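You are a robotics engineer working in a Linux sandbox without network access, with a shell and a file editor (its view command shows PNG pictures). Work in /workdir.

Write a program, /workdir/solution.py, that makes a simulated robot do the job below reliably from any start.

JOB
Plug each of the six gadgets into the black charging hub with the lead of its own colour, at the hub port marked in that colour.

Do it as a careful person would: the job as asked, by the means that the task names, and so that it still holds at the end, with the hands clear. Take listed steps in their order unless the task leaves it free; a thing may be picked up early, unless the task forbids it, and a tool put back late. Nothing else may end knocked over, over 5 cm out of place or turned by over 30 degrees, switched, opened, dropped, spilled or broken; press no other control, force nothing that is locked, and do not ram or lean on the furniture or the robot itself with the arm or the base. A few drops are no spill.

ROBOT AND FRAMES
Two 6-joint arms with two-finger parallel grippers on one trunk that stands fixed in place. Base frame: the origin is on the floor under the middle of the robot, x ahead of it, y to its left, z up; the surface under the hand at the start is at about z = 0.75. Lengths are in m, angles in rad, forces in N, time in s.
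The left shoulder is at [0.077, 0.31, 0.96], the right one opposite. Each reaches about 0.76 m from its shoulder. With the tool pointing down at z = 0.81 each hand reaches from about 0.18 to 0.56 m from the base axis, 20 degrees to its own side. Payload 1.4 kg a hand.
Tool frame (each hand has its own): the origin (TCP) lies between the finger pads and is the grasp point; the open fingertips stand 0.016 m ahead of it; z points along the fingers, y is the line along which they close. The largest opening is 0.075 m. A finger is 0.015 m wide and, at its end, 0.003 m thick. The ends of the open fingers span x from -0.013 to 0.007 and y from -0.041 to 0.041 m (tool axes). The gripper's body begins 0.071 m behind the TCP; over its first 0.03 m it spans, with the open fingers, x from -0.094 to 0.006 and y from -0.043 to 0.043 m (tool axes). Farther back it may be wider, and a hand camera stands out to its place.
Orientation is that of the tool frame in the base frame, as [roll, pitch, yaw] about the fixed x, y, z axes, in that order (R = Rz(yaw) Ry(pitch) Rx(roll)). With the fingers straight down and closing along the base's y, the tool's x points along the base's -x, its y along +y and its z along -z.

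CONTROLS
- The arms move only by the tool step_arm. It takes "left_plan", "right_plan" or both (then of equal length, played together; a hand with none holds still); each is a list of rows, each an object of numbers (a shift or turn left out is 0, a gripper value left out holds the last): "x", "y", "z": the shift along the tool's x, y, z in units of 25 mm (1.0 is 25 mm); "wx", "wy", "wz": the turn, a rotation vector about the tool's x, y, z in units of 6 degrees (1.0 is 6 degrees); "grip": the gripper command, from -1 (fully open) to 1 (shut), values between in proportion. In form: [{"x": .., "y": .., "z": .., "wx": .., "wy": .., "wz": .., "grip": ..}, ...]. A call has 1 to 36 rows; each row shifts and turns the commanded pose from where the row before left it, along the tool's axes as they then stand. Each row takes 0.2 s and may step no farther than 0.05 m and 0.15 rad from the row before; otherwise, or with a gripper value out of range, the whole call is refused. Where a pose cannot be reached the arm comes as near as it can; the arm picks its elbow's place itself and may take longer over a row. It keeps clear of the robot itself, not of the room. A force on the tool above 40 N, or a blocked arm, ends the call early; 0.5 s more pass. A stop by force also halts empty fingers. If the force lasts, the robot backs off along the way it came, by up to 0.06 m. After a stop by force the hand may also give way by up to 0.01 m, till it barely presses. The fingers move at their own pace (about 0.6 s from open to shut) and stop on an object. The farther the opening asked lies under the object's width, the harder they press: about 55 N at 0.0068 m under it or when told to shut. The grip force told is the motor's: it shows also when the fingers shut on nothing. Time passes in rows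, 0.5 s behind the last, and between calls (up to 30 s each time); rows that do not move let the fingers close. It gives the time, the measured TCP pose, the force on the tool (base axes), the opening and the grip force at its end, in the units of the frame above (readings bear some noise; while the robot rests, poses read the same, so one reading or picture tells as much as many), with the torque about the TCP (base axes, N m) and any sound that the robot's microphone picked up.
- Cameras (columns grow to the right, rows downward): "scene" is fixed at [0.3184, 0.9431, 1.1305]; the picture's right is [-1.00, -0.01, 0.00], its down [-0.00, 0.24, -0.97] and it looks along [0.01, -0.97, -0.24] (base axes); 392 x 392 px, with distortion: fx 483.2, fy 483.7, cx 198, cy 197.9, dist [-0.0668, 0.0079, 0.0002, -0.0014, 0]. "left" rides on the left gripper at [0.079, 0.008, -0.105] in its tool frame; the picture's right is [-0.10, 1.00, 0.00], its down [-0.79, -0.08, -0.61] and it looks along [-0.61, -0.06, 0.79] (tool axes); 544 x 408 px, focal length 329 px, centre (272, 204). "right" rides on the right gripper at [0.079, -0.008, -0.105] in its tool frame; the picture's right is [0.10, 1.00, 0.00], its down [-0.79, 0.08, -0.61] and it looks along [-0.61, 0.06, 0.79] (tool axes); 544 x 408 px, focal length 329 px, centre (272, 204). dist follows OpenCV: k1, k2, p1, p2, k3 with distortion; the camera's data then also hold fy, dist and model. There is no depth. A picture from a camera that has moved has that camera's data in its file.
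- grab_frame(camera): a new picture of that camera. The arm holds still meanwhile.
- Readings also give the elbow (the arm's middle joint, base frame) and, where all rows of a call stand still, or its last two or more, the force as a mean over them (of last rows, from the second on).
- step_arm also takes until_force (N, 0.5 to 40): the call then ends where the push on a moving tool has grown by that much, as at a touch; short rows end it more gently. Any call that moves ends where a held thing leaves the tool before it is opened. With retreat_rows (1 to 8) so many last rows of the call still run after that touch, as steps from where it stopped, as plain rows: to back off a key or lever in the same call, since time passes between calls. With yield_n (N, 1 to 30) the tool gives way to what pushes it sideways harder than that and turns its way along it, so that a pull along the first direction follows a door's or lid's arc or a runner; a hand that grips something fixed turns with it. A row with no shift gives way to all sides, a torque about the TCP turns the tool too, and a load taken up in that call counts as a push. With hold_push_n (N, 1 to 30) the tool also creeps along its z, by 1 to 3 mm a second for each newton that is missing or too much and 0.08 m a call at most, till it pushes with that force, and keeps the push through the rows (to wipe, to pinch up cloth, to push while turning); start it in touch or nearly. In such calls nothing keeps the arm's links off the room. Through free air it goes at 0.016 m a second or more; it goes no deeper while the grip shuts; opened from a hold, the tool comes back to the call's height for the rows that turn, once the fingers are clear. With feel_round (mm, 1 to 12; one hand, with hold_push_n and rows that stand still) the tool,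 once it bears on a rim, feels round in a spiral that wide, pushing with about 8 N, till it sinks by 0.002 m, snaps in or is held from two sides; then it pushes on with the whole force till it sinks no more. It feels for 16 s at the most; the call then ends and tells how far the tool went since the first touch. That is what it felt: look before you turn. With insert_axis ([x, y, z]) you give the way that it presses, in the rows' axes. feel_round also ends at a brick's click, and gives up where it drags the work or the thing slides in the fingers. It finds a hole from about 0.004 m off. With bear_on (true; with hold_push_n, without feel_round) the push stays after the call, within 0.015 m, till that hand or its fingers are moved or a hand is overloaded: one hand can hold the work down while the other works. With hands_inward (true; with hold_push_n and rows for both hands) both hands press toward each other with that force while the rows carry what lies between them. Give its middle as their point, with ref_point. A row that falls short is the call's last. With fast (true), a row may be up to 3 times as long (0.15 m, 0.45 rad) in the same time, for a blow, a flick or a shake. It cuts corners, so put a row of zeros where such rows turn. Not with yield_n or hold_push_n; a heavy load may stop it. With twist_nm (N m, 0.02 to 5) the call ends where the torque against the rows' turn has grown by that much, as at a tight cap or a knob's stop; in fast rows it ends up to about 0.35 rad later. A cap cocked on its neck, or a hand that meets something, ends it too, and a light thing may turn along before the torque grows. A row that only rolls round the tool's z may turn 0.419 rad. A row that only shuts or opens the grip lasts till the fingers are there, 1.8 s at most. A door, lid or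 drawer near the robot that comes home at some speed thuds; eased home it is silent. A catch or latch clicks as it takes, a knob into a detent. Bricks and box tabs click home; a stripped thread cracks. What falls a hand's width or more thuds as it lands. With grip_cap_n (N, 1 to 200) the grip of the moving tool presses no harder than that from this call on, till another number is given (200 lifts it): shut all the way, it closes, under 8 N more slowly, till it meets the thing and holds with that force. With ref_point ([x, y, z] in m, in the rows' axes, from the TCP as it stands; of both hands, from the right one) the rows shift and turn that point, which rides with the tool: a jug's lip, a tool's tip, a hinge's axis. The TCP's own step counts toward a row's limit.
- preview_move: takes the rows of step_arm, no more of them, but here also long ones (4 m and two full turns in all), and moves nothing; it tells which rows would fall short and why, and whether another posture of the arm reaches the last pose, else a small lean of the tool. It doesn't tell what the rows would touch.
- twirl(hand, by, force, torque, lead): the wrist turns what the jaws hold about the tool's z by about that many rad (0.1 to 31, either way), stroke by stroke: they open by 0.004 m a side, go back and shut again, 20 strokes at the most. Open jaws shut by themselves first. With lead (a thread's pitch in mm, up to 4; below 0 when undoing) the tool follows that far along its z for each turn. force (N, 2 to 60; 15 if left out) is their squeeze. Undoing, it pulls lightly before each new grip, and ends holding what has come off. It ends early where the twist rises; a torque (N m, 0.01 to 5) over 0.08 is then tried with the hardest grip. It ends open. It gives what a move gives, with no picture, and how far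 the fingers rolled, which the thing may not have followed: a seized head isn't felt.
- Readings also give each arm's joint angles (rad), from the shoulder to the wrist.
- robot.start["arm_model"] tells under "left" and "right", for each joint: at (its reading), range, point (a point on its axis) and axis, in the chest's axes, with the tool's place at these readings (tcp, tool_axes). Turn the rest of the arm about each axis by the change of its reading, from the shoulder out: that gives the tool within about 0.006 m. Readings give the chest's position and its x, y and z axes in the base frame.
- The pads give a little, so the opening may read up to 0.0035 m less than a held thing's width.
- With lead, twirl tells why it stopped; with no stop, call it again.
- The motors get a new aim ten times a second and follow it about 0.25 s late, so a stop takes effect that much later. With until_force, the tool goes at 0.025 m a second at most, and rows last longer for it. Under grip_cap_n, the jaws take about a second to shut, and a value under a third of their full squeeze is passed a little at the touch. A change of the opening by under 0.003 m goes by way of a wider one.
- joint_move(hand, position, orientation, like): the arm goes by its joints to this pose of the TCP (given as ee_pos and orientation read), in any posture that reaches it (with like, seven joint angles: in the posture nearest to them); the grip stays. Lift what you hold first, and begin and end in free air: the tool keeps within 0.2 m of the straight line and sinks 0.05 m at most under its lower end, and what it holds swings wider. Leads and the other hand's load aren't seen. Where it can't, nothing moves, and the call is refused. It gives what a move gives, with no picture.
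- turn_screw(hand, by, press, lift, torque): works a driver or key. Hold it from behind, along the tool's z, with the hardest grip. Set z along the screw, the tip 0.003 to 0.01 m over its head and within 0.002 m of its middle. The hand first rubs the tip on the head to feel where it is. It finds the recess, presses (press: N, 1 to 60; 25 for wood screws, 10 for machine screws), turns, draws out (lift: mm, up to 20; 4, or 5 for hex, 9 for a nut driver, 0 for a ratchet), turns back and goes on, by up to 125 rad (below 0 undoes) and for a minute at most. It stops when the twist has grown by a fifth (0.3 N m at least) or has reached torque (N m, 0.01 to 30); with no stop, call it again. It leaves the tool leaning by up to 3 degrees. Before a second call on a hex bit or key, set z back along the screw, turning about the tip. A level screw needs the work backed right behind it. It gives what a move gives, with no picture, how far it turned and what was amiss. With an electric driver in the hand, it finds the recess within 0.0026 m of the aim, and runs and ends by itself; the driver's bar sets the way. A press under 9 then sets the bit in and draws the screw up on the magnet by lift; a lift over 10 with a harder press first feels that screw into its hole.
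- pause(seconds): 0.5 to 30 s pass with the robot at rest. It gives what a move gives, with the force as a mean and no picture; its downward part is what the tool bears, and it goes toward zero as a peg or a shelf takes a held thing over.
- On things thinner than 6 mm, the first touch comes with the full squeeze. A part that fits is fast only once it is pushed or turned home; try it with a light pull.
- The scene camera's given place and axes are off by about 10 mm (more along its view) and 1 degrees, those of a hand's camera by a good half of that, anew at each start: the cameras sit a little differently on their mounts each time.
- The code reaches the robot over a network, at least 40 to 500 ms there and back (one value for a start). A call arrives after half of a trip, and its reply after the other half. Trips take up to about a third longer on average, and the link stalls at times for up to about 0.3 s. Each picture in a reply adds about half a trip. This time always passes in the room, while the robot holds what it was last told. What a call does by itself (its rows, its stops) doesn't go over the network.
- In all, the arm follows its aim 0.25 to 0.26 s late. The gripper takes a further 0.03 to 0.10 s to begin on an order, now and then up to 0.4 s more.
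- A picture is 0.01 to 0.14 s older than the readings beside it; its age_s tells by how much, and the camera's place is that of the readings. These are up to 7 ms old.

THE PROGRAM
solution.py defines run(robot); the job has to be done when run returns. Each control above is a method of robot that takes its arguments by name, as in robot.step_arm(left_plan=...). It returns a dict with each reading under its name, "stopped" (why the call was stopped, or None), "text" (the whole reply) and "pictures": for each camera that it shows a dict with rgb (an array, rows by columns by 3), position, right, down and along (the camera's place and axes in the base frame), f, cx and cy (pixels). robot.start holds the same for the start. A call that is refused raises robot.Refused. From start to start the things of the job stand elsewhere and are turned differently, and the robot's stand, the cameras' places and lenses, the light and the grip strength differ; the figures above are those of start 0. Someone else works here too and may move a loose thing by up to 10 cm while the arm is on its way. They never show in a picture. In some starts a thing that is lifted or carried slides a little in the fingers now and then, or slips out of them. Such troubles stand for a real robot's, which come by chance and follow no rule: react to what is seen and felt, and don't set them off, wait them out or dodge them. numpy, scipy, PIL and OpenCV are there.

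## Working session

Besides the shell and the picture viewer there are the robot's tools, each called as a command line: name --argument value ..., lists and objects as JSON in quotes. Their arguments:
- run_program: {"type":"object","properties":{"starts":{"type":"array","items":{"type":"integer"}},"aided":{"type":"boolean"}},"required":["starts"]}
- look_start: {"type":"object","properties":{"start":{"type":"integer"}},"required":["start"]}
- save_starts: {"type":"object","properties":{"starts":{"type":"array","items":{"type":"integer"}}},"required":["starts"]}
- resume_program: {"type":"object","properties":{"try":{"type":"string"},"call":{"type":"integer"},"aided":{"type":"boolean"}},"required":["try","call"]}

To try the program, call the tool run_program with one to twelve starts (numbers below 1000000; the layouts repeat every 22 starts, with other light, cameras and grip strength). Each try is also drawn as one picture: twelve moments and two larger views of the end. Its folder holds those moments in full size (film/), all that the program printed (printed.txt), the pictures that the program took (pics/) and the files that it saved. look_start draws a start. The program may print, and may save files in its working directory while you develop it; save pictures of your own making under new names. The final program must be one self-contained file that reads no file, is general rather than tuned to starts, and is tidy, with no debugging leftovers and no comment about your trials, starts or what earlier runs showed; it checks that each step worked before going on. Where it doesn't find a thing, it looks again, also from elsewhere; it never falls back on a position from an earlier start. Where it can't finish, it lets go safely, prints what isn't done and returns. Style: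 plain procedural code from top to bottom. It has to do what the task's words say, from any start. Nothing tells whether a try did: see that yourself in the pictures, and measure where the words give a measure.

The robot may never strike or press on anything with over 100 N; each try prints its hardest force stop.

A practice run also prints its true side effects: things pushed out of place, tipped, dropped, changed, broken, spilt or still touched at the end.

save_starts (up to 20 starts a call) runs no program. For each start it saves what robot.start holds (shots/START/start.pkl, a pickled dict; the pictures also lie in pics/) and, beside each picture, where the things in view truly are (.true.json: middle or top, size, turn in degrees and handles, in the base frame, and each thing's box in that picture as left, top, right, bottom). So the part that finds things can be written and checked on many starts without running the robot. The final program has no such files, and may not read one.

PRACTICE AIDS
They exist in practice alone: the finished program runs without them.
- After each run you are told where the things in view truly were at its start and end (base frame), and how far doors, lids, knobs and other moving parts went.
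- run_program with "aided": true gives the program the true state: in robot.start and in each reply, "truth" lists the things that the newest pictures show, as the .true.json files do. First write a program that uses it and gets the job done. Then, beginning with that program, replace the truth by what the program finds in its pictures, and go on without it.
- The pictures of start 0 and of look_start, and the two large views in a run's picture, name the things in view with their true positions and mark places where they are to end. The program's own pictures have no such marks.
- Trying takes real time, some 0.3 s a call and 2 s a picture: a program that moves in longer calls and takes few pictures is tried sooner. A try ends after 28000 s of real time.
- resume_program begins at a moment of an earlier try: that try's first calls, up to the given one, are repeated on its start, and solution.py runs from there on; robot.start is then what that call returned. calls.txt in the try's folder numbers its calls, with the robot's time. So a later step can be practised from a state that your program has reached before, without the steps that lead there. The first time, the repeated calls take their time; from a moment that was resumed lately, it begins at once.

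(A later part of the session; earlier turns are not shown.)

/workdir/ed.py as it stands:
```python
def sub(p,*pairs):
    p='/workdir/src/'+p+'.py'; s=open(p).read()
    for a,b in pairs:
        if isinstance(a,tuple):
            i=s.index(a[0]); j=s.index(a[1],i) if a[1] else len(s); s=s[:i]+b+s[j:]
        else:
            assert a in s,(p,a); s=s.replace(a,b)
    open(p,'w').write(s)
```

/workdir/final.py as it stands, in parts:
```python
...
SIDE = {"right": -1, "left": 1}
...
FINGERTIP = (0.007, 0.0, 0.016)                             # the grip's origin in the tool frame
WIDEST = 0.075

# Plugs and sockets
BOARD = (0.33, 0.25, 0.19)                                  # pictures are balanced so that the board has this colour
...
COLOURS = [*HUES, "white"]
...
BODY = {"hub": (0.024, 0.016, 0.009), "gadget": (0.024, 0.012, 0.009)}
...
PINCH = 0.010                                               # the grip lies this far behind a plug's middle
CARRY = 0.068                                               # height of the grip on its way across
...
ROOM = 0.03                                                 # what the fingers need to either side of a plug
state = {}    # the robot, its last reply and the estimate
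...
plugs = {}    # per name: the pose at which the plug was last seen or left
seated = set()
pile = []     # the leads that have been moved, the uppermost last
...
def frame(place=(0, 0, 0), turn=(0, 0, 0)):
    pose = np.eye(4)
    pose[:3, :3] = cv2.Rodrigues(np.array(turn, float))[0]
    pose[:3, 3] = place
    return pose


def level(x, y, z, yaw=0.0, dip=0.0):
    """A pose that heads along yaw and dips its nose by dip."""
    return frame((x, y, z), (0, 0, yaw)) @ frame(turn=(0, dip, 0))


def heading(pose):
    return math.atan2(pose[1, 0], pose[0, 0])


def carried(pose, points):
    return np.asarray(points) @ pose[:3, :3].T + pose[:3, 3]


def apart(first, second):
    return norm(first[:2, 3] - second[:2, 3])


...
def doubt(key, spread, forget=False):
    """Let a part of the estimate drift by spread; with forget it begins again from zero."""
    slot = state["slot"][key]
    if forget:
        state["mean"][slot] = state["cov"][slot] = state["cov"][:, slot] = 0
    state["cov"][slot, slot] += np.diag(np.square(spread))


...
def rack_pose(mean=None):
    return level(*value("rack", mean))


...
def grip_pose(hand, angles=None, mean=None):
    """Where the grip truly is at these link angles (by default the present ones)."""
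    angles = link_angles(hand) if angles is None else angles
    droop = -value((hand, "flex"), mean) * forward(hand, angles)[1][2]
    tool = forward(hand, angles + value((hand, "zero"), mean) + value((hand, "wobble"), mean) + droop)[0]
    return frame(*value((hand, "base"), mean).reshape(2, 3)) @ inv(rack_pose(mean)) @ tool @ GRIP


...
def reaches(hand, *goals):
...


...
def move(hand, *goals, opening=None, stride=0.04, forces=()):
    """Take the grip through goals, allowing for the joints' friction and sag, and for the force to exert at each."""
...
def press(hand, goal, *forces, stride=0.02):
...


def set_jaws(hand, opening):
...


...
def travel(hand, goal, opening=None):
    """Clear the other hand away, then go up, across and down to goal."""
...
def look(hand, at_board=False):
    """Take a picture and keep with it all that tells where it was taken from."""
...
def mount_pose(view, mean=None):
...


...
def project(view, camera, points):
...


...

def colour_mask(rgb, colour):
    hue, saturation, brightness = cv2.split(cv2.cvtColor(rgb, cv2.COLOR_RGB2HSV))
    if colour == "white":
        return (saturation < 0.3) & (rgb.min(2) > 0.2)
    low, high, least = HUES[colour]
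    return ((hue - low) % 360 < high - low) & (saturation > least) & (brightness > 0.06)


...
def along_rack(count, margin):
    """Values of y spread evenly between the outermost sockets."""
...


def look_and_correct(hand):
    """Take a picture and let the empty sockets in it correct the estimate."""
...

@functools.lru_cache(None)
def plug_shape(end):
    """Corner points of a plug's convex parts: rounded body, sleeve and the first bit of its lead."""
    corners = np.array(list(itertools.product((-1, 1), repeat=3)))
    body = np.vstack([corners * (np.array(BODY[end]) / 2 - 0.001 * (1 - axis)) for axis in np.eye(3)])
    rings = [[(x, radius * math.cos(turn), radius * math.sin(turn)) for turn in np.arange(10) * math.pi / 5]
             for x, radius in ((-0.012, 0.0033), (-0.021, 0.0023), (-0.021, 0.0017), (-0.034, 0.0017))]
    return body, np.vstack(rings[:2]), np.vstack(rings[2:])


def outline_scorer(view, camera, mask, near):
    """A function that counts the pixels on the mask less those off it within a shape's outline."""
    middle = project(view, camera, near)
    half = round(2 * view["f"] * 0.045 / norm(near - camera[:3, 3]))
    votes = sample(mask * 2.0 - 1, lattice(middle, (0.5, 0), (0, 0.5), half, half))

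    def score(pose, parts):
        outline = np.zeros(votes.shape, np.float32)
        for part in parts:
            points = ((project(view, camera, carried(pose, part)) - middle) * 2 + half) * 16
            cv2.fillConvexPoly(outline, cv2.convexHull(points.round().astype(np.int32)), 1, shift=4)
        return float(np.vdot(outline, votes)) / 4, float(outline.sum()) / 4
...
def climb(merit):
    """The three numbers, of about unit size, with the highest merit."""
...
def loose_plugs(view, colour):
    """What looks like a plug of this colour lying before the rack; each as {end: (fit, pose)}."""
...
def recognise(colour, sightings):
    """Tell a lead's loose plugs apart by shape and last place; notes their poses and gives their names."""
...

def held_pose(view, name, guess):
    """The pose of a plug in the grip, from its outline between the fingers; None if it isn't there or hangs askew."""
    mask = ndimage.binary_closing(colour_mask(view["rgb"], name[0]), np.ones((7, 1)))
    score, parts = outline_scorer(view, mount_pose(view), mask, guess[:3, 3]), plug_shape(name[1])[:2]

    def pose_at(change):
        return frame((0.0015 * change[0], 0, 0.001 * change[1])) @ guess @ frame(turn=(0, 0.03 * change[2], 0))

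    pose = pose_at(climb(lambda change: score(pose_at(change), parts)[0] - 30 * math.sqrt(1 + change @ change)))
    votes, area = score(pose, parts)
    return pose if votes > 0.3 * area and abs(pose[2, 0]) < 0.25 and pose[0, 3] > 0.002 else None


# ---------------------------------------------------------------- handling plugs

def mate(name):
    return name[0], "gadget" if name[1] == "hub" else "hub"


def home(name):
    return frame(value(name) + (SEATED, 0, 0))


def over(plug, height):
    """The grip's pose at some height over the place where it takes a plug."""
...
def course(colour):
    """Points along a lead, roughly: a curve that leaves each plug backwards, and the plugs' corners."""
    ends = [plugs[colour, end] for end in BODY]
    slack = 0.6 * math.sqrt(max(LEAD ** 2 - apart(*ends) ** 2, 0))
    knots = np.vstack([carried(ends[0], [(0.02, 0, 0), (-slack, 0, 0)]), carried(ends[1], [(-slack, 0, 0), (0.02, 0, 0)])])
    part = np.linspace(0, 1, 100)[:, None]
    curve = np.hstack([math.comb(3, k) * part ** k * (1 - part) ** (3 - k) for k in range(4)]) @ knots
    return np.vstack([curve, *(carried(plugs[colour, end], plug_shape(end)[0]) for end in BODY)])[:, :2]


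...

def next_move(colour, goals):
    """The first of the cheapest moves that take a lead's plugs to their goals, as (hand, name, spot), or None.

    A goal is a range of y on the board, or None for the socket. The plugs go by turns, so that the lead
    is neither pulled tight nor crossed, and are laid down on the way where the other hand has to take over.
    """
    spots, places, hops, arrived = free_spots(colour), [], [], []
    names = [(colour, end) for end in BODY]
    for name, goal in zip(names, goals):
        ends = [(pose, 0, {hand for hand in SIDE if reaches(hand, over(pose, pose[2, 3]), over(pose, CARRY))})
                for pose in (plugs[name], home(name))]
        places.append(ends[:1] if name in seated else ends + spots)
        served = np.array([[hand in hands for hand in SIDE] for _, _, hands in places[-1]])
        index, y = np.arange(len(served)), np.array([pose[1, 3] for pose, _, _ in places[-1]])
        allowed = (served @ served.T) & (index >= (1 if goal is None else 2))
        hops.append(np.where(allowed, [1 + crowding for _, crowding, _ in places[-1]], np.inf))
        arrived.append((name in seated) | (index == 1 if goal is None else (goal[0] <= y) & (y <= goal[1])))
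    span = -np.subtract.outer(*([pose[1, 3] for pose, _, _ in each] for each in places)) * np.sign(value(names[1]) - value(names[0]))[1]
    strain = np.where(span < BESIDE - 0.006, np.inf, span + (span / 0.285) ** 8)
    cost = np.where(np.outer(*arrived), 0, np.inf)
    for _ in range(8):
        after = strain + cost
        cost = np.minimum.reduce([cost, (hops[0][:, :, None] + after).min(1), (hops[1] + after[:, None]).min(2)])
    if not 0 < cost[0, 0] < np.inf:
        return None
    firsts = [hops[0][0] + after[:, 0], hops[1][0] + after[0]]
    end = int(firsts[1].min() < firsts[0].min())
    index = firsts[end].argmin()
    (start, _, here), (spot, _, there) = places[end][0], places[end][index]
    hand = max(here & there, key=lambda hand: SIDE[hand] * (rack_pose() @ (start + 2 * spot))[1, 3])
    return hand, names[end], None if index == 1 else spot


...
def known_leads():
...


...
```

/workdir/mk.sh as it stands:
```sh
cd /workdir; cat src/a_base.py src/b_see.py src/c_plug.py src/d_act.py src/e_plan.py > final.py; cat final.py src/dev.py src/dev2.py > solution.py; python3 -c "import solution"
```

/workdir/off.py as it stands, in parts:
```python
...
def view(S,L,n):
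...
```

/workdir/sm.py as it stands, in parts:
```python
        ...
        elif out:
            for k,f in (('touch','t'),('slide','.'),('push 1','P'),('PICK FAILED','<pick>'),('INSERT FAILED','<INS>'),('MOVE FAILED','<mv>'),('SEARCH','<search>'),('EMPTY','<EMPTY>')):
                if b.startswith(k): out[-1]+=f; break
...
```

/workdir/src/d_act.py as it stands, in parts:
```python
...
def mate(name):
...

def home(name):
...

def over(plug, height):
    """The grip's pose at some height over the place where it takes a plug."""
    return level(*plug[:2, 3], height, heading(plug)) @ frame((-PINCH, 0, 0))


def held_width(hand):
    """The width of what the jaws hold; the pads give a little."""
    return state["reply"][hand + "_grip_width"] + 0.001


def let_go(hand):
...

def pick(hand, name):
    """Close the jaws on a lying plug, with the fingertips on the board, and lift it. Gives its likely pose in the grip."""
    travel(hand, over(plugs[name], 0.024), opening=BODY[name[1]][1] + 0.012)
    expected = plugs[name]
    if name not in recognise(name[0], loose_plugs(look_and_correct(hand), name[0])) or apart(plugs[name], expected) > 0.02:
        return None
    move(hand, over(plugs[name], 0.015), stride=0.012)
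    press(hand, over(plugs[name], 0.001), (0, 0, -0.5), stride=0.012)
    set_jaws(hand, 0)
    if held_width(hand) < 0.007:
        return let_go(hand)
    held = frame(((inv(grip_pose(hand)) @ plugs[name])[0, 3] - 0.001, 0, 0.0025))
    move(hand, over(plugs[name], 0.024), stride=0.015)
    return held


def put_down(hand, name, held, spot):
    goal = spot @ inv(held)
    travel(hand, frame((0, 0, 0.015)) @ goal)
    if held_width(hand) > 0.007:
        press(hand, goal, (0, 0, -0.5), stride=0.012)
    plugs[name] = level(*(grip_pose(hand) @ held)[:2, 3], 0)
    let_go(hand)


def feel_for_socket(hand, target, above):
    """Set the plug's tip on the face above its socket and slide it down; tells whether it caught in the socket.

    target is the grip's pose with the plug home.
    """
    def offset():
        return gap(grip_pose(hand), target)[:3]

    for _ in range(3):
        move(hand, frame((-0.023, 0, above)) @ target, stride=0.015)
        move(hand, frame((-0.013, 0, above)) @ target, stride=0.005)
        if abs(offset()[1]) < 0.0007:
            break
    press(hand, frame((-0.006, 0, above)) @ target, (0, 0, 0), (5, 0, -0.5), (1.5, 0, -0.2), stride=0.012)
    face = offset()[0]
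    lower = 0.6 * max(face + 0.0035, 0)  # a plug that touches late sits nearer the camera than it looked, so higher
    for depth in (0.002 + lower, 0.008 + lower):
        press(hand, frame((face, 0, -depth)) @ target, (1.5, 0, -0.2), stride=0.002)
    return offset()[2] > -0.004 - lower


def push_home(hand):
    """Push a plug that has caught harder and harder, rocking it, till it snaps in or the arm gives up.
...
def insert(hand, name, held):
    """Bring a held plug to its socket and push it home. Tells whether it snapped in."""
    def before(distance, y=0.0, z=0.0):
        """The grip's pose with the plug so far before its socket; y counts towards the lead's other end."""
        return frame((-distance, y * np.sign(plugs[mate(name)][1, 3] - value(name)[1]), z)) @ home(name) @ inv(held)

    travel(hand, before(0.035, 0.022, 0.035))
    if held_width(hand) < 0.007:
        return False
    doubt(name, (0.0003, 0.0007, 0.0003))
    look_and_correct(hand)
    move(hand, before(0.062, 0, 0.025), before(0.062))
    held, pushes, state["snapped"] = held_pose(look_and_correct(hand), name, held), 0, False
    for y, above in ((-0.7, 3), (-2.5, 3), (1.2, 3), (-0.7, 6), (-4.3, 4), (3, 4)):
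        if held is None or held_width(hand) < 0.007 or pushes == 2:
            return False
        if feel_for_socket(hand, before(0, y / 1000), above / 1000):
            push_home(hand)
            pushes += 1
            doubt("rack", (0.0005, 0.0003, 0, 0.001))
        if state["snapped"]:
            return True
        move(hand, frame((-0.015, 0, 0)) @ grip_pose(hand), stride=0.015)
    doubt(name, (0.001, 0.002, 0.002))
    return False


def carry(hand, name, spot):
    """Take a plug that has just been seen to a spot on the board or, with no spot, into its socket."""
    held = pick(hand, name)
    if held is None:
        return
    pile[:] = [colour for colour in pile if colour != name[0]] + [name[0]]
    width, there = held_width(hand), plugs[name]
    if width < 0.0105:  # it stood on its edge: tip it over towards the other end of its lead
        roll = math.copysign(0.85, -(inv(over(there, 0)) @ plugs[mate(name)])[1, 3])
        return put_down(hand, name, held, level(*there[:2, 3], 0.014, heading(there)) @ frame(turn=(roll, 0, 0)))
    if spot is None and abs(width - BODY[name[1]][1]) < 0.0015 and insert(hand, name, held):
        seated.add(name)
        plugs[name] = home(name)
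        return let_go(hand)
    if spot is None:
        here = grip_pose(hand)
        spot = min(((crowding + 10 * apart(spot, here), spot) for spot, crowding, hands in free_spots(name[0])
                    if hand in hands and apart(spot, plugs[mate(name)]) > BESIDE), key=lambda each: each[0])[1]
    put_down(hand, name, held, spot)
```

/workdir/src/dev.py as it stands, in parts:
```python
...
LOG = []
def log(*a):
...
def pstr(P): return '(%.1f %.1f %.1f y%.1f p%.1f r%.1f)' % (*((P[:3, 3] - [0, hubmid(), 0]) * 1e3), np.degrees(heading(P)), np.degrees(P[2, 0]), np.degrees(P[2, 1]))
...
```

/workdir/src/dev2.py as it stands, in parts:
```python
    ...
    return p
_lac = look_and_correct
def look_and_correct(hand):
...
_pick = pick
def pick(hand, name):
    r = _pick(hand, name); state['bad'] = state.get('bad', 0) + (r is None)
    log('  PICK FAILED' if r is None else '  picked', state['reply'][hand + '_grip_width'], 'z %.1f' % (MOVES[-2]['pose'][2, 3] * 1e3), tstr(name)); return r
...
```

View /workdir/v/p.png

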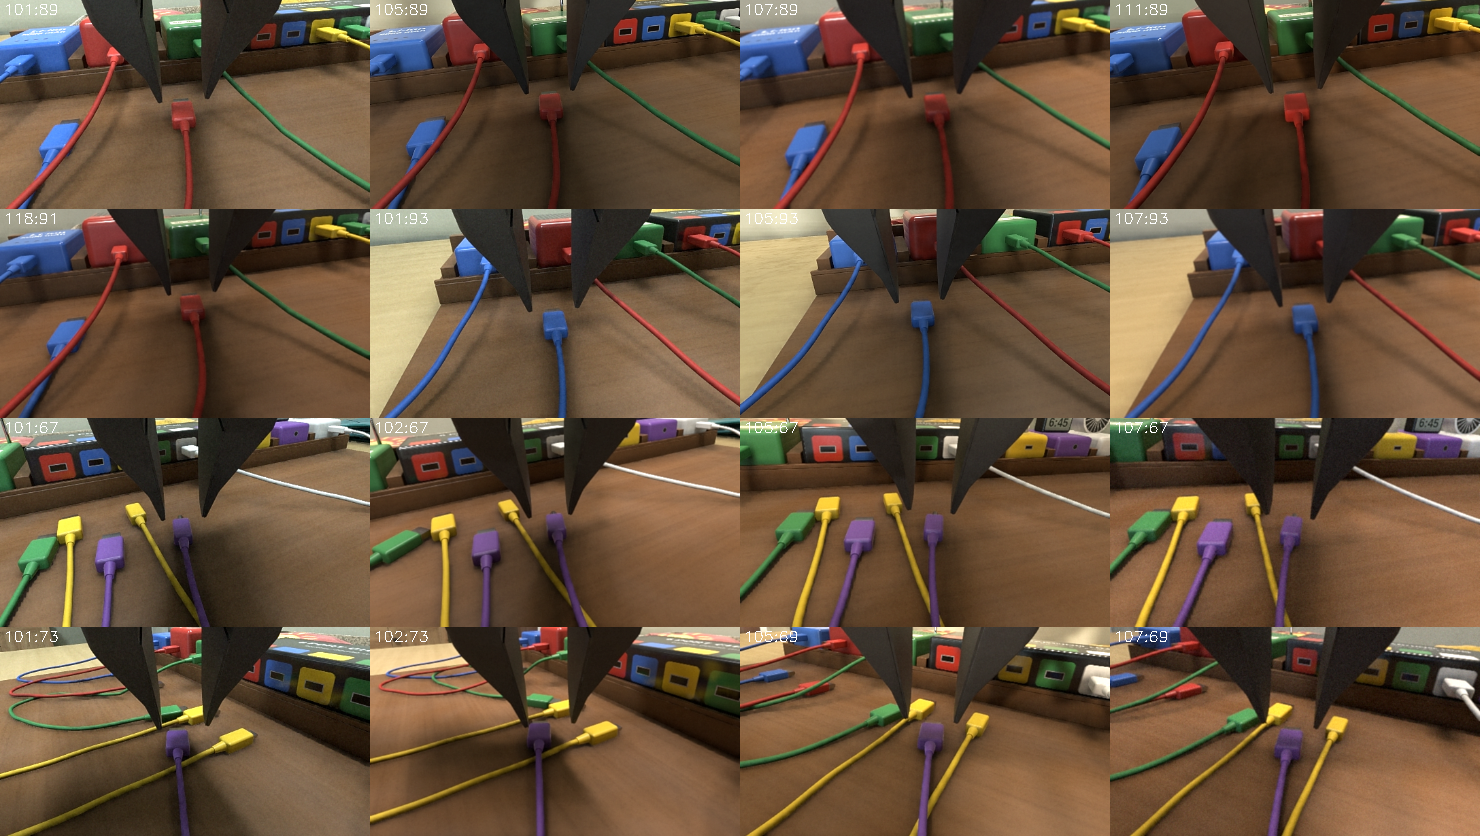

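```bash
cd /workdir && python3 - <<'E'
from ed import sub
sub('b_see',('def colour_mask(rgb, colour):','def colour_mask(rgb, colour, dimmest_white=0.2):'),('(rgb.min(2) > 0.2)','(rgb.min(2) > dimmest_white)'))
sub('c_plug',(('def held_pose',None),'''def held_pose(view, name, guess):
    """The pose of a plug in the grip, from its outline between the fingers; None if it hangs askew."""
    mask = ndimage.binary_closing(colour_mask(view["rgb"], name[0], dimmest_white=0.11), np.ones((7, 1)))
    score, parts = outline_scorer(view, mount_pose(view), mask, guess[:3, 3]), plug_shape(name[1])[:2]

    def pose_at(change):
        return frame((0.0015 * change[0], 0, 0.001 * change[1])) @ guess @ frame(turn=(0, 0.03 * change[2], 0))

    pose = pose_at(climb(lambda change: score(pose_at(change), parts)[0] - 30 * math.sqrt(1 + change @ change)))
    votes, area = score(pose, parts)
    if votes < 0.3 * area:
        return guess
    return pose if abs(pose[2, 0]) < 0.2 and pose[0, 3] > 0.002 else None


def fouled(view, name, held):
    """Whether another lead has come up with a held plug and lies across it."""
    body = project(view, mount_pose(view), carried(held, plug_shape(name[1])[0])).round().astype(np.int32)
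    outline = cv2.fillConvexPoly(np.zeros(view["rgb"].shape[:2], np.uint8), cv2.convexHull(body), 1) > 0
    return any(colour_mask(view["rgb"], colour)[outline].mean() > (0.15 if colour == "white" else 0.09)
               for colour in COLOURS if colour != name[0])


'''))
sub('d_act',(('def over(','def held_width'),'''def over(plug, height, skew=0.0):
    """The grip's pose at some height over the place where it takes a plug, turned by skew about the pads."""
    return level(*plug[:2, 3], height, heading(plug)) @ level(-PINCH / 2, 0, 0, skew) @ frame((-PINCH / 2, 0, 0))


def least_skew(hand, plug):
    """How far the grip must turn from a plug's heading for the arm to reach it; the jaws then set it straight."""
    skews = -SIDE[hand] * np.arange(5) * 0.15
    return next((skew for skew in skews if reaches(hand, over(plug, CARRY, skew), over(plug, 0, skew))), math.inf)


'''),(('def pick(','def feel_for'),'''def pick(hand, name):
    """Close the jaws on a lying plug, with the fingertips on the board, and lift it. Gives its likely pose in the grip."""
    expected, skew = plugs[name], least_skew(hand, plugs[name])
    travel(hand, over(expected, 0.024, skew), opening=BODY[name[1]][1] + 0.012 + 0.015 * abs(skew))
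    if name not in recognise(name[0], loose_plugs(look_and_correct(hand), name[0])) or apart(plugs[name], expected) > 0.02:
        return None
    plug = plugs[name]
    move(hand, over(plug, 0.015, skew), stride=0.012)
    if grip_pose(hand)[2, 3] > 0.023:  # the fingers have come down on something
        return None
    press(hand, over(plug, 0.001, skew), (0, 0, -0.5), stride=0.012)
    set_jaws(hand, 0)
    held = frame(((inv(grip_pose(hand)) @ plug)[0, 3] - 0.001, 0, 0.0025))
    if held_width(hand) > EMPTY:
        clear = frame((min(-0.065 - plug[0, 3], 0), 0, 0)) @ plug  # out from under the plugs in the sockets
        move(hand, over(clear, 0.008, skew), over(clear, 0.024, skew), stride=0.015)
    return held if held_width(hand) > EMPTY else let_go(hand)


def put_down(hand, name, held, spot, low=False):
    goal = spot @ inv(held)
    (move if low else travel)(hand, frame((0, 0, 0.015)) @ goal)
    if held_width(hand) > EMPTY:
        press(hand, goal, (0, 0, -0.5), stride=0.012)
        if state["reply"][hand + "_contact_force"][2] > 2.5:  # unload, or the fingers snap down as they open
            press(hand, grip_pose(hand), (0, 0, 0))
    plugs[name] = level(*(grip_pose(hand) @ held)[:2, 3], 0)
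    let_go(hand)


def spot_nearby(hand, name):
    """A free place for a held plug near the hand, away from where it lay."""
    here = grip_pose(hand)

    def cost(spot, crowding, skews):
        misfits = apart(spot, plugs[name]) < 0.022, apart(spot, plugs[mate(name)]) < 0.032, skews[hand] == math.inf
        return math.sqrt(crowding) + 60 * apart(spot, here) + 100 * sum(misfits)

    return min(free_spots(name[0]), key=lambda place: cost(*place))[0]


'''),('''    """Set the plug's tip on the face above its socket and slide it down; tells whether it caught in the socket.

    target is the grip's pose with the plug home.
''','''    """Set the plug's tip on the face above its socket and slide it down; tells whether it caught in the socket.

    target is the grip's pose with the plug home. Gives None if the touch shows that the plug is badly held.
'''),('''    lower = 0.6''','''    if face > 0.001:
        return None
    lower = 0.6'''),(('    held, pushes, state','XXX' and None),'''    held, pushes, state["snapped"] = held_pose(look_and_correct(hand), name, held), 0, False
    for y, above in ((-0.7, 3), (-2.5, 3), (1.2, 3), (-0.7, 6), (-4.3, 4), (3, 4)):
        if held is None or held_width(hand) < EMPTY or pushes == 2:
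            return False
        caught = feel_for_socket(hand, before(0, y / 1000), above / 1000)
        if caught:
            push_home(hand)
            pushes += 1
            doubt("rack", (0.0005, 0.0003, 0, 0.001))
        if state["snapped"]:
            return True
        move(hand, frame((-0.015, 0, 0)) @ grip_pose(hand), stride=0.015)
        if caught is None:
            break
    doubt(name, (0.001, 0.002, 0.002))
    return False


def carry(hand, name, spot):
    """Take a plug that has just been seen to a spot on the board or, with no spot, into its socket."""
    held = pick(hand, name)
    if held is None:
        return
    pile[:] = [colour for colour in pile if colour != name[0]] + [name[0]]
    width, there = held_width(hand), plugs[name]
    if width < 0.0105:  # it stood on its edge: tip it over towards the other end of its lead
        roll = math.copysign(0.85, -(inv(over(there, 0)) @ plugs[mate(name)])[1, 3])
        put_down(hand, name, held, level(*there[:2, 3], 0.014, heading(there)) @ frame(turn=(roll, 0, 0)), low=True)
    elif abs(width - BODY[name[1]][1]) > 0.0015 or fouled(look(hand), name, held):
        spot = spot_nearby(hand, name)
        put_down(hand, name, held, spot, low=apart(spot, there) < 0.06)
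    elif spot is None and insert(hand, name, held):
        seated.add(name)
        plugs[name] = home(name)
        let_go(hand)
    else:
        put_down(hand, name, held, spot_nearby(hand, name) if spot is None else spot)


'''),('held_width(hand) < 0.007','held_width(hand) < EMPTY'))
sub('a_base',('WIDEST = 0.075\n','WIDEST = 0.075\nEMPTY = 0.007                                               # jaws that close farther than this hold no plug\n'))
sub('e_plan',('''    return np.vstack([curve, *(carried''','''    if sum((colour, end) in seated for end in BODY) == 1:  # it hangs from its socket and may swing to either side
        curve = np.vstack([curve + (0, y, 0) for y in (-0.03, 0, 0.03)])
    return np.vstack([curve, *(carried'''),(('@functools.lru_cache(None)\ndef hands_at','def next_move'),'''@functools.lru_cache(None)
def skews_at(x, y):
    """The skew that each hand needs for a plug at this place that has swung round the awkward way."""
    return {hand: least_skew(hand, level(x, y, 0, side * 0.65)) for hand, side in SIDE.items()}


def free_spots(colour):
    """Places to lay a plug of this lead, as (pose, crowding by other leads, skew for each hand)."""
    others = np.vstack([course(other) for other in known_leads() if other != colour] + [(1, 0)])
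    spots = []

    def room(x, y):
        return min(ROOM, *(norm(others - (x + ahead, y), axis=1).min() for ahead in (-0.015, 0, 0.015)))

    for y in along_rack(121, 0):
        x = -0.105 if room(-0.105, y) > room(-0.075, y) + 0.002 else -0.075
        spots.append((level(x, y, 0.0045), ((ROOM - room(x, y)) / 0.009) ** 4, skews_at(x, round(y * 50) / 50)))
    return spots


'''),(('        ends = [(pose, 0, {hand for','        arrived.append'),'''        start = plugs[name], 0, {hand: least_skew(hand, plugs[name]) for hand in SIDE}
        socket = home(name), 0, {hand: math.inf if least_skew(hand, home(name)) else 0 for hand in SIDE}
        places.append([start] if name in seated else [start, socket, *spots])
        skews = np.abs([list(place[2].values()) for place in places[-1]])
        index, y = np.arange(len(skews)), np.array([place[0][1, 3] for place in places[-1]])
        effort = (3 * skews[:, None] + 0.1 * skews).min(2) + [1 + place[1] for place in places[-1]]
        hops.append(np.where(index >= (1 if goal is None else 2), effort, np.inf))
'''),('''    hand = max(here & there, key=lambda hand: SIDE[hand] * (rack_pose() @ (start + 2 * spot))[1, 3])
''','''    leftward = (rack_pose() @ (start + 2 * spot))[1, 3]
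    hand = min(SIDE, key=lambda hand: 3 * abs(here[hand]) + 0.1 * abs(there[hand]) - 0.5 * SIDE[hand] * leftward)
'''))
sub('dev2',("_lac = look_and_correct",'''_fouled = fouled
def fouled(view, name, held):
    r = _fouled(view, name, held); LOG[view['n']].update(lifted=held, name=name)
    if r: log('  FOULED', view['n'])
    return r
_sn = spot_nearby
def spot_nearby(hand, name):
    r = _sn(hand, name); log('  RELAY', pstr(r)); state['bad'] = state.get('bad', 0) + 0.5; return r
_lac = look_and_correct'''),("    r = _pick(hand, name);","    k = least_skew(hand, plugs[name])\n    if k: log('  SKEW', k)\n    r = _pick(hand, name);"),(">= 5:",">= 6:"))
E
sed -i "s/('EMPTY','<EMPTY>')/('EMPTY','<EMPTY>'),('FOULED','<FOUL>'),('RELAY','<relay>'),('SKEW','<skew>')/; s/print(run\[5:\],t,len(out)-2,' '.join(o.strip() for o in out\[:lim+2\]),'\\\\n')/print(run[5:],t,len(out)-2,(' '.join(o.strip() for o in out[:lim+2])+' ').replace('t..','t').replace(' tPP ',' ').replace(' tP ',' ').replace('<search> [12 plugs]','').replace('socks min ',''))/" sm.py; sh mk.sh; cat tp.py
```

```text
import sys,time; sys.path.insert(0,'/workdir')
from off import *
S=load_src(('a_base','b_see','c_plug','d_act','e_plan'))
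L=pickle.load(open('runs/016_start5/log.pkl','rb'))
S.state['robot']=types.SimpleNamespace(start=L['start']); S.start_arms()
N={c[0].upper()+('u' if e=='hub' else 's'):(c,e) for c,e in S.NAMES}; I={v:k for k,v in N.items()}
for fx,hy,yaw in [(0.514,-0.015,0),(0.478,-0.064,0),(0.540,0.096,0.05),(0.545,-0.061,-0.05),(0.474,0.136,0),(0.533,-0.065,0.06)]:
    S.start_estimate(); S.value('rack')[:]=(fx,hy,0.764,yaw); S.seated.clear(); S.pile.clear(); S.hands_at.cache_clear()
    for k,y in zip('Ru Rs Ws Wu Bu Bs Ys Yu Ps Pu Gu Gs'.split(),[-.30,-.25,-.19,-.14,-.08,-.03,.03,.08,.14,.19,.25,.30]): S.plugs[N[k]]=S.level(-0.06,y,0.0045)
    for k,y in zip('Pu Wu Gu Yu Bu Ru Ws Ps Ys Gs Rs Bs'.split(),[-.0825,-.0495,-.0165,.0165,.0495,.0825,-.3,-.225,-.15,.15,.225,.3]): S.value(N[k])[1]=y; S.sockets[N[k]]=5
    out=[]; t=time.time(); tj=0
    for _ in range(20):
        if not S.unfinished(S.COLOURS): break
        t0=time.time(); c,g=S.next_job(S.unfinished(S.COLOURS)); tj+=time.time()-t0
        for _ in range(10):
            st=S.next_move(c,g)
            if st is None: break
            h,n,sp=st; S.pile[:]=[x for x in S.pile if x!=c]+[c]
            if sp is None: S.seated.add(n); S.plugs[n]=S.home(n)
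            else: S.plugs[n]=sp
            out.append(h[0]+':'+I[n]+('!' if sp is None else '%.0f%s'%(sp[1,3]*1e3,'' if sp[0,3]>-0.08 else 'b')))
        out.append('|')
    print(fx,hy,len([o for o in out if o!='|']),'%.1fs %.1fs'%(time.time()-t,tj),*out)
```

```bash
cd /workdir && ls && wc -l src/*.py && cat mk.sh && cat src/a_base.py
```

```text
an0.py
an1.py
an2.py
an3.py
ba0.py
crop.py
d0.py
d1.py
d2.py
d3.py
d4.py
d5.py
d6.py
d7.py
d8.py
det.pkl
e1.py
e2.py
ed.py
f.sh
final.py
held.pkl
hv.py
kin.py
layouts.pkl
lib0.py
lib1.py
lv.py
mc.py
mk.sh
mont.py
mr.py
off.py
pics
pk.sh
pl.py
plot.py
pv.py
runs
shots
sl.pkl
sl.py
sm.py
solution.py
src
start0
th.pkl
th.py
tp.py
tr.py
ts.py
tw.py
v
vis.py
w1.py
w2.py
w3.py
w4.py
w5.py
  283 src/a_base.py
  174 src/b_see.py
  158 src/c_plug.py
  160 src/d_act.py
   42 src/dev.py
   75 src/dev2.py
  164 src/e_plan.py
   24 src/t_run.py
 1080 total
cd /workdir; cat src/a_base.py src/b_see.py src/c_plug.py src/d_act.py src/e_plan.py > final.py; cat final.py src/dev.py src/dev2.py > solution.py; python3 -c "import solution"
"""Plug six gadgets into the charging hub, each with the lead and at the port of its colour.

Places are given in the rack's frame: x = 0 in the face that holds the sockets (x points into them),
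y along that face, z = 0 on the board. A hand's pose is that of its "grip": the point between the lowest
corners of the fingertips, with x along a plug that it holds. A plug and its socket share one name,
(colour, "hub") or (colour, "gadget").
"""
import functools
import itertools
import math

import cv2
import numpy as np
from numpy.linalg import inv, norm
from scipy import ndimage
from scipy.spatial.transform import Rotation

# Arms
SIDE = {"right": -1, "left": 1}
JOINTS = [0, 1, 3, 4, 5, 6]
STIFFNESS = np.array([80.0, 80, 80, 10, 10, 10])            # N m per rad
FRICTION = np.array([3, 8, 8, 6, 5, 4]) * 1e-3              # rad by which a moving joint trails its aim
BACKLASH = np.array([2.3, 0.5, 0.1, 0.1, 1.0, 0.6]) * 1e-3  # rad by which a link trails its motor
TILT = math.radians(30)                                     # the fingers lean forward by this much
FINGERTIP = (0.007, 0.0, 0.016)                             # the grip's origin in the tool frame
WIDEST = 0.075
EMPTY = 0.007                                               # jaws that close farther than this hold no plug

# Plugs and sockets
BOARD = (0.33, 0.25, 0.19)                                  # pictures are balanced so that the board has this colour
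HUES = {"red": (-20, 12, 0.33), "yellow": (39, 70, 0.42), "green": (72, 175, 0.17),
        "blue": (190, 240, 0.23), "purple": (248, 330, 0.17)}  # lowest and highest hue, least saturation
COLOURS = [*HUES, "white"]
NAMES = [(colour, end) for colour in COLOURS for end in ("hub", "gadget")]
BODY = {"hub": (0.024, 0.016, 0.009), "gadget": (0.024, 0.012, 0.009)}
PORT_HEIGHT = 0.038
SEATED = -0.012                                             # x of the middle of a plug that is home
PINCH = 0.010                                               # the grip lies this far behind a plug's middle
CARRY = 0.068                                               # height of the grip on its way across
LEAD = 0.42                                                 # length of a lead from tip to tip
BESIDE = 0.038                                              # how far apart the two plugs of a lead are laid
ROOM = 0.03                                                 # what the fingers need to either side of a plug

state = {}    # the robot, its last reply and the estimate
arms = {}     # per hand: commanded pose, joint angles, backlash, sag, camera mount
sockets = {}  # per name: how often the socket has been seen
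plugs = {}    # per name: the pose at which the plug was last seen or left
seated = set()
pile = []     # the leads that have been moved, the uppermost last


# ---------------------------------------------------------------- geometry

def frame(place=(0, 0, 0), turn=(0, 0, 0)):
    pose = np.eye(4)
    pose[:3, :3] = cv2.Rodrigues(np.array(turn, float))[0]
    pose[:3, 3] = place
    return pose


def level(x, y, z, yaw=0.0, dip=0.0):
    """A pose that heads along yaw and dips its nose by dip."""
    return frame((x, y, z), (0, 0, yaw)) @ frame(turn=(0, dip, 0))


def heading(pose):
    return math.atan2(pose[1, 0], pose[0, 0])


def carried(pose, points):
    return np.asarray(points) @ pose[:3, :3].T + pose[:3, 3]


def apart(first, second):
    return norm(first[:2, 3] - second[:2, 3])


def gap(goal, pose):
    """Shift and rotation vector from pose to goal."""
    return np.r_[goal[:3, 3] - pose[:3, 3], Rotation.from_matrix(goal[:3, :3] @ pose[:3, :3].T).as_rotvec()]


def from_axes(place, axes):
    return frame(place, Rotation.from_matrix(np.array(axes).T).as_rotvec())


GRIP = frame(FINGERTIP, (0, TILT - math.pi, 0))


# ---------------------------------------------------------------- the estimate of arms and rack

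def start_estimate():
    """Set up one Gaussian estimate of each arm's errors, the rack's pose and the sockets' places."""
    parts = {"rack": ([0.5, 0, 0.765, 0], [0.1, 1e-5, 0.015, 0.15])}
    for hand in SIDE:
        parts[hand, "zero"] = ([0] * 6, [0.015] * 3 + [0.05] * 3)
        parts[hand, "wobble"] = ([0] * 6, [1e-6] * 6)
        parts[hand, "flex"] = ([0, 0.03, 0, 0, 0, 0], [0.02] * 3 + [0.05] * 3)
        parts[hand, "base"] = ([0] * 6, [0.01, 0.005, 0.005, 0.005, 0.005, 0.001])
        parts[hand, "camera"] = ([0] * 6, [0.007] * 3 + [0.009] * 3)
    for name in NAMES:
        parts[name] = ([0, 0, PORT_HEIGHT], [0.0004, 0.5, 0.0002])
    ends = np.cumsum([len(mean) for mean, _ in parts.values()])
    state["slot"] = {key: slice(end - len(parts[key][0]), end) for key, end in zip(parts, ends)}
    state["mean"] = np.concatenate([mean for mean, _ in parts.values()]).astype(float)
    state["cov"] = np.diag(np.concatenate([spread for _, spread in parts.values()]) ** 2)


def value(key, mean=None):
    return (state["mean"] if mean is None else mean)[state["slot"][key]]


def correct(misfit, prior=None, rounds=3):
    """Iterated Kalman step. misfit(mean) is in units of its noise; large entries count less."""
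    before, cov = prior or (state["mean"], state["cov"])
    mean = state["mean"]
    for _ in range(rounds):
        error = misfit(mean)
        slope = np.array([misfit(mean + step) - error for step in 1e-6 * np.eye(len(mean))]).T * 1e6
        surprise = error + slope @ (before - mean)
        noise = np.ones(len(error))
        for _ in range(5):
            gain = np.linalg.solve(slope @ cov @ slope.T + np.diag(noise), slope @ cov).T
            noise = 1 + ((surprise - slope @ gain @ surprise) / 2) ** 2
        mean = before - gain @ surprise
    cov = cov - gain @ slope @ cov
    state["mean"], state["cov"] = mean, (cov + cov.T) / 2


def doubt(key, spread, forget=False):
    """Let a part of the estimate drift by spread; with forget it begins again from zero."""
    slot = state["slot"][key]
    if forget:
        state["mean"][slot] = state["cov"][slot] = state["cov"][:, slot] = 0
    state["cov"][slot, slot] += np.diag(np.square(spread))


# ---------------------------------------------------------------- arm model

def forward(hand, angles):
    """Tool pose in the base frame and its Jacobian, as the motors reckon them."""
    model = state["robot"].start["arm_model"][hand]
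    pose, points, axes = arms[hand]["chest"], [], []
    for joint, angle in zip(JOINTS, angles):
        point, axis = np.array(model["point"][joint]), np.array(model["axis"][joint])
        points.append(carried(pose, point))
        axes.append(pose[:3, :3] @ axis)
        step = frame(turn=axis * (angle - model["at"][joint]))
        step[:3, 3] = point - step[:3, :3] @ point
        pose = pose @ step
    pose = pose @ arms[hand]["tool"]
    return pose, np.hstack([np.cross(axes, pose[:3, 3] - np.array(points)), axes]).T


def rack_pose(mean=None):
    return level(*value("rack", mean))


def link_angles(hand):
    return arms[hand]["angles"] - arms[hand]["play"]


def grip_pose(hand, angles=None, mean=None):
    """Where the grip truly is at these link angles (by default the present ones)."""
    angles = link_angles(hand) if angles is None else angles
    droop = -value((hand, "flex"), mean) * forward(hand, angles)[1][2]
    tool = forward(hand, angles + value((hand, "zero"), mean) + value((hand, "wobble"), mean) + droop)[0]
    return frame(*value((hand, "base"), mean).reshape(2, 3)) @ inv(rack_pose(mean)) @ tool @ GRIP


def solve(hand, goal, pose_at, angles):
    """The angles at which pose_at(angles) is goal (base frame), and whether the arm has room there."""
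    for _ in range(25):
        error = gap(goal, pose_at(angles))
        if norm(error) < 1e-5:
            break
        jacobian = forward(hand, angles)[1]
        step = np.linalg.solve(jacobian.T @ jacobian + 1e-5 * np.eye(6), jacobian.T @ error)
        angles = angles + step / max(1, norm(step) / 0.4)
    low, high = np.array(state["robot"].start["arm_model"][hand]["range"])[JOINTS].T
    return angles, norm(error) < 1e-3 and angles[2] > 0.5 and min(*(angles - low), *(high - angles)) > 0.08


def angles_for(hand, goal):
    rack = rack_pose()
    return solve(hand, rack @ goal, lambda angles: rack @ grip_pose(hand, angles), np.array([0, 0.6, 1.9, 0.1, 1.57, 0]))


def reaches(hand, *goals):
    return all(angles_for(hand, goal)[1] for goal in goals)


# ---------------------------------------------------------------- moving

def read_pose(hand):
    reply = state["reply"]
    return frame(reply[hand + "_ee_pos"], Rotation.from_euler("xyz", reply[hand + "_orientation"]).as_rotvec())


def start_arms():
    start = state["reply"] = state["robot"].start
    for hand in SIDE:
        model = start["arm_model"][hand]
        arms[hand] = {"chest": from_axes(start["chest position"], start["chest axes"]),
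                      "tool": from_axes(model["tcp"], model["tool_axes"]),
                      "aim": read_pose(hand), "angles": np.array(model["at"])[JOINTS],
                      "play": np.zeros(6), "sag": np.zeros(6), "board": []}


def drive(hand, aims, opening=None, stride=0.04):
    """Lead the commanded tool pose through aims. Tells whether the arm went unhindered."""
    arm, rows = arms[hand], []
    for aim in aims:
        first, way = arm["aim"], gap(aim, arm["aim"])
        length = max(norm(way[:3]), norm(way[3:]) * 0.3, 1e-6)
        parts = list(np.linspace(0, 1, math.ceil(length / stride) + 1))
        while aim is aims[-1] and (1 - parts[-2]) * length > 0.0025:  # ease out, or the arm swings past
            parts.insert(-1, 1 - 0.35 * (1 - parts[-2]))
        for part in parts[1:]:
            pose = frame(turn=way[3:] * part) @ first
            pose[:3, 3] = first[:3, 3] + way[:3] * part
            step = gap(inv(arm["aim"]) @ pose, np.eye(4)) / np.repeat([0.025, math.radians(6)], 3)
            rows.append(dict(zip(("x", "y", "z", "wx", "wy", "wz"), step.tolist())))
            arm["aim"] = pose
    if opening is not None:
        rows[0]["grip"] = 1 - 2 * opening / WIDEST
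    for first in range(0, len(rows), 36):
        reply = state["reply"] = state["robot"].step_arm(**{hand + "_plan": rows[first:first + 36]})
        state["snapped"] = state.get("snapped") or "snap" in reply["text"]
        hindered = bool(reply["stopped"]) or "out of reach" in reply["text"]
        if hindered:
            arm["aim"] = read_pose(hand)
            break
    angles = np.array(reply[hand + "_joint angles"])[JOINTS]
    angles = solve(hand, read_pose(hand), lambda at: forward(hand, at)[0], angles)[0]
    arm["play"] = np.clip(arm["play"] + angles - arm["angles"], -BACKLASH, BACKLASH)
    arm["angles"] = angles
    return not hindered


def move(hand, *goals, opening=None, stride=0.04, forces=()):
    """Take the grip through goals, allowing for the joints' friction and sag, and for the force to exert at each."""
    arm, aims, angles = arms[hand], [], link_angles(hand)
    for goal, force in itertools.zip_longest(goals, forces, fillvalue=(0, 0, 0)):
        before, angles = angles, angles_for(hand, goal)[0]
        if norm(gap(goal, grip_pose(hand, angles))) > 0.01:
            return False
        way = np.clip((angles - before) / 0.002, -1, 1)
        motors = angles + way * BACKLASH
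        load = forward(hand, angles)[1][:3].T @ rack_pose()[:3, :3] @ force / STIFFNESS
        aims.append(forward(hand, motors + way * FRICTION + arm["sag"] + load)[0])
    free = drive(hand, aims, opening, stride)
    if free and not forces:
        arm["sag"] += 0.5 * np.clip(motors - arm["angles"], -0.03, 0.03)
    return free


def press(hand, goal, *forces, stride=0.02):
    return move(hand, *[goal] * len(forces), stride=stride, forces=forces)


def set_jaws(hand, opening):
    drive(hand, [arms[hand]["aim"]], opening)
    return state["reply"][hand + "_grip_width"]


def park(hand):
    move(hand, inv(rack_pose()) @ level(0.34, 0.42 * SIDE[hand], 0.97))


def hand_on_side(goal):
    return "left" if (rack_pose() @ goal)[1, 3] > 0 else "right"


def travel(hand, goal, opening=None):
    """Clear the other hand away, then go up, across and down to goal."""
    if state.get("working", hand) != hand:
        park(state["working"])
    state["working"] = hand
    way = [frame((0, 0, CARRY - pose[2, 3])) @ pose for pose in (grip_pose(hand), goal) if pose[2, 3] < CARRY - 0.008]
    return move(hand, *way, goal, opening=opening)
```

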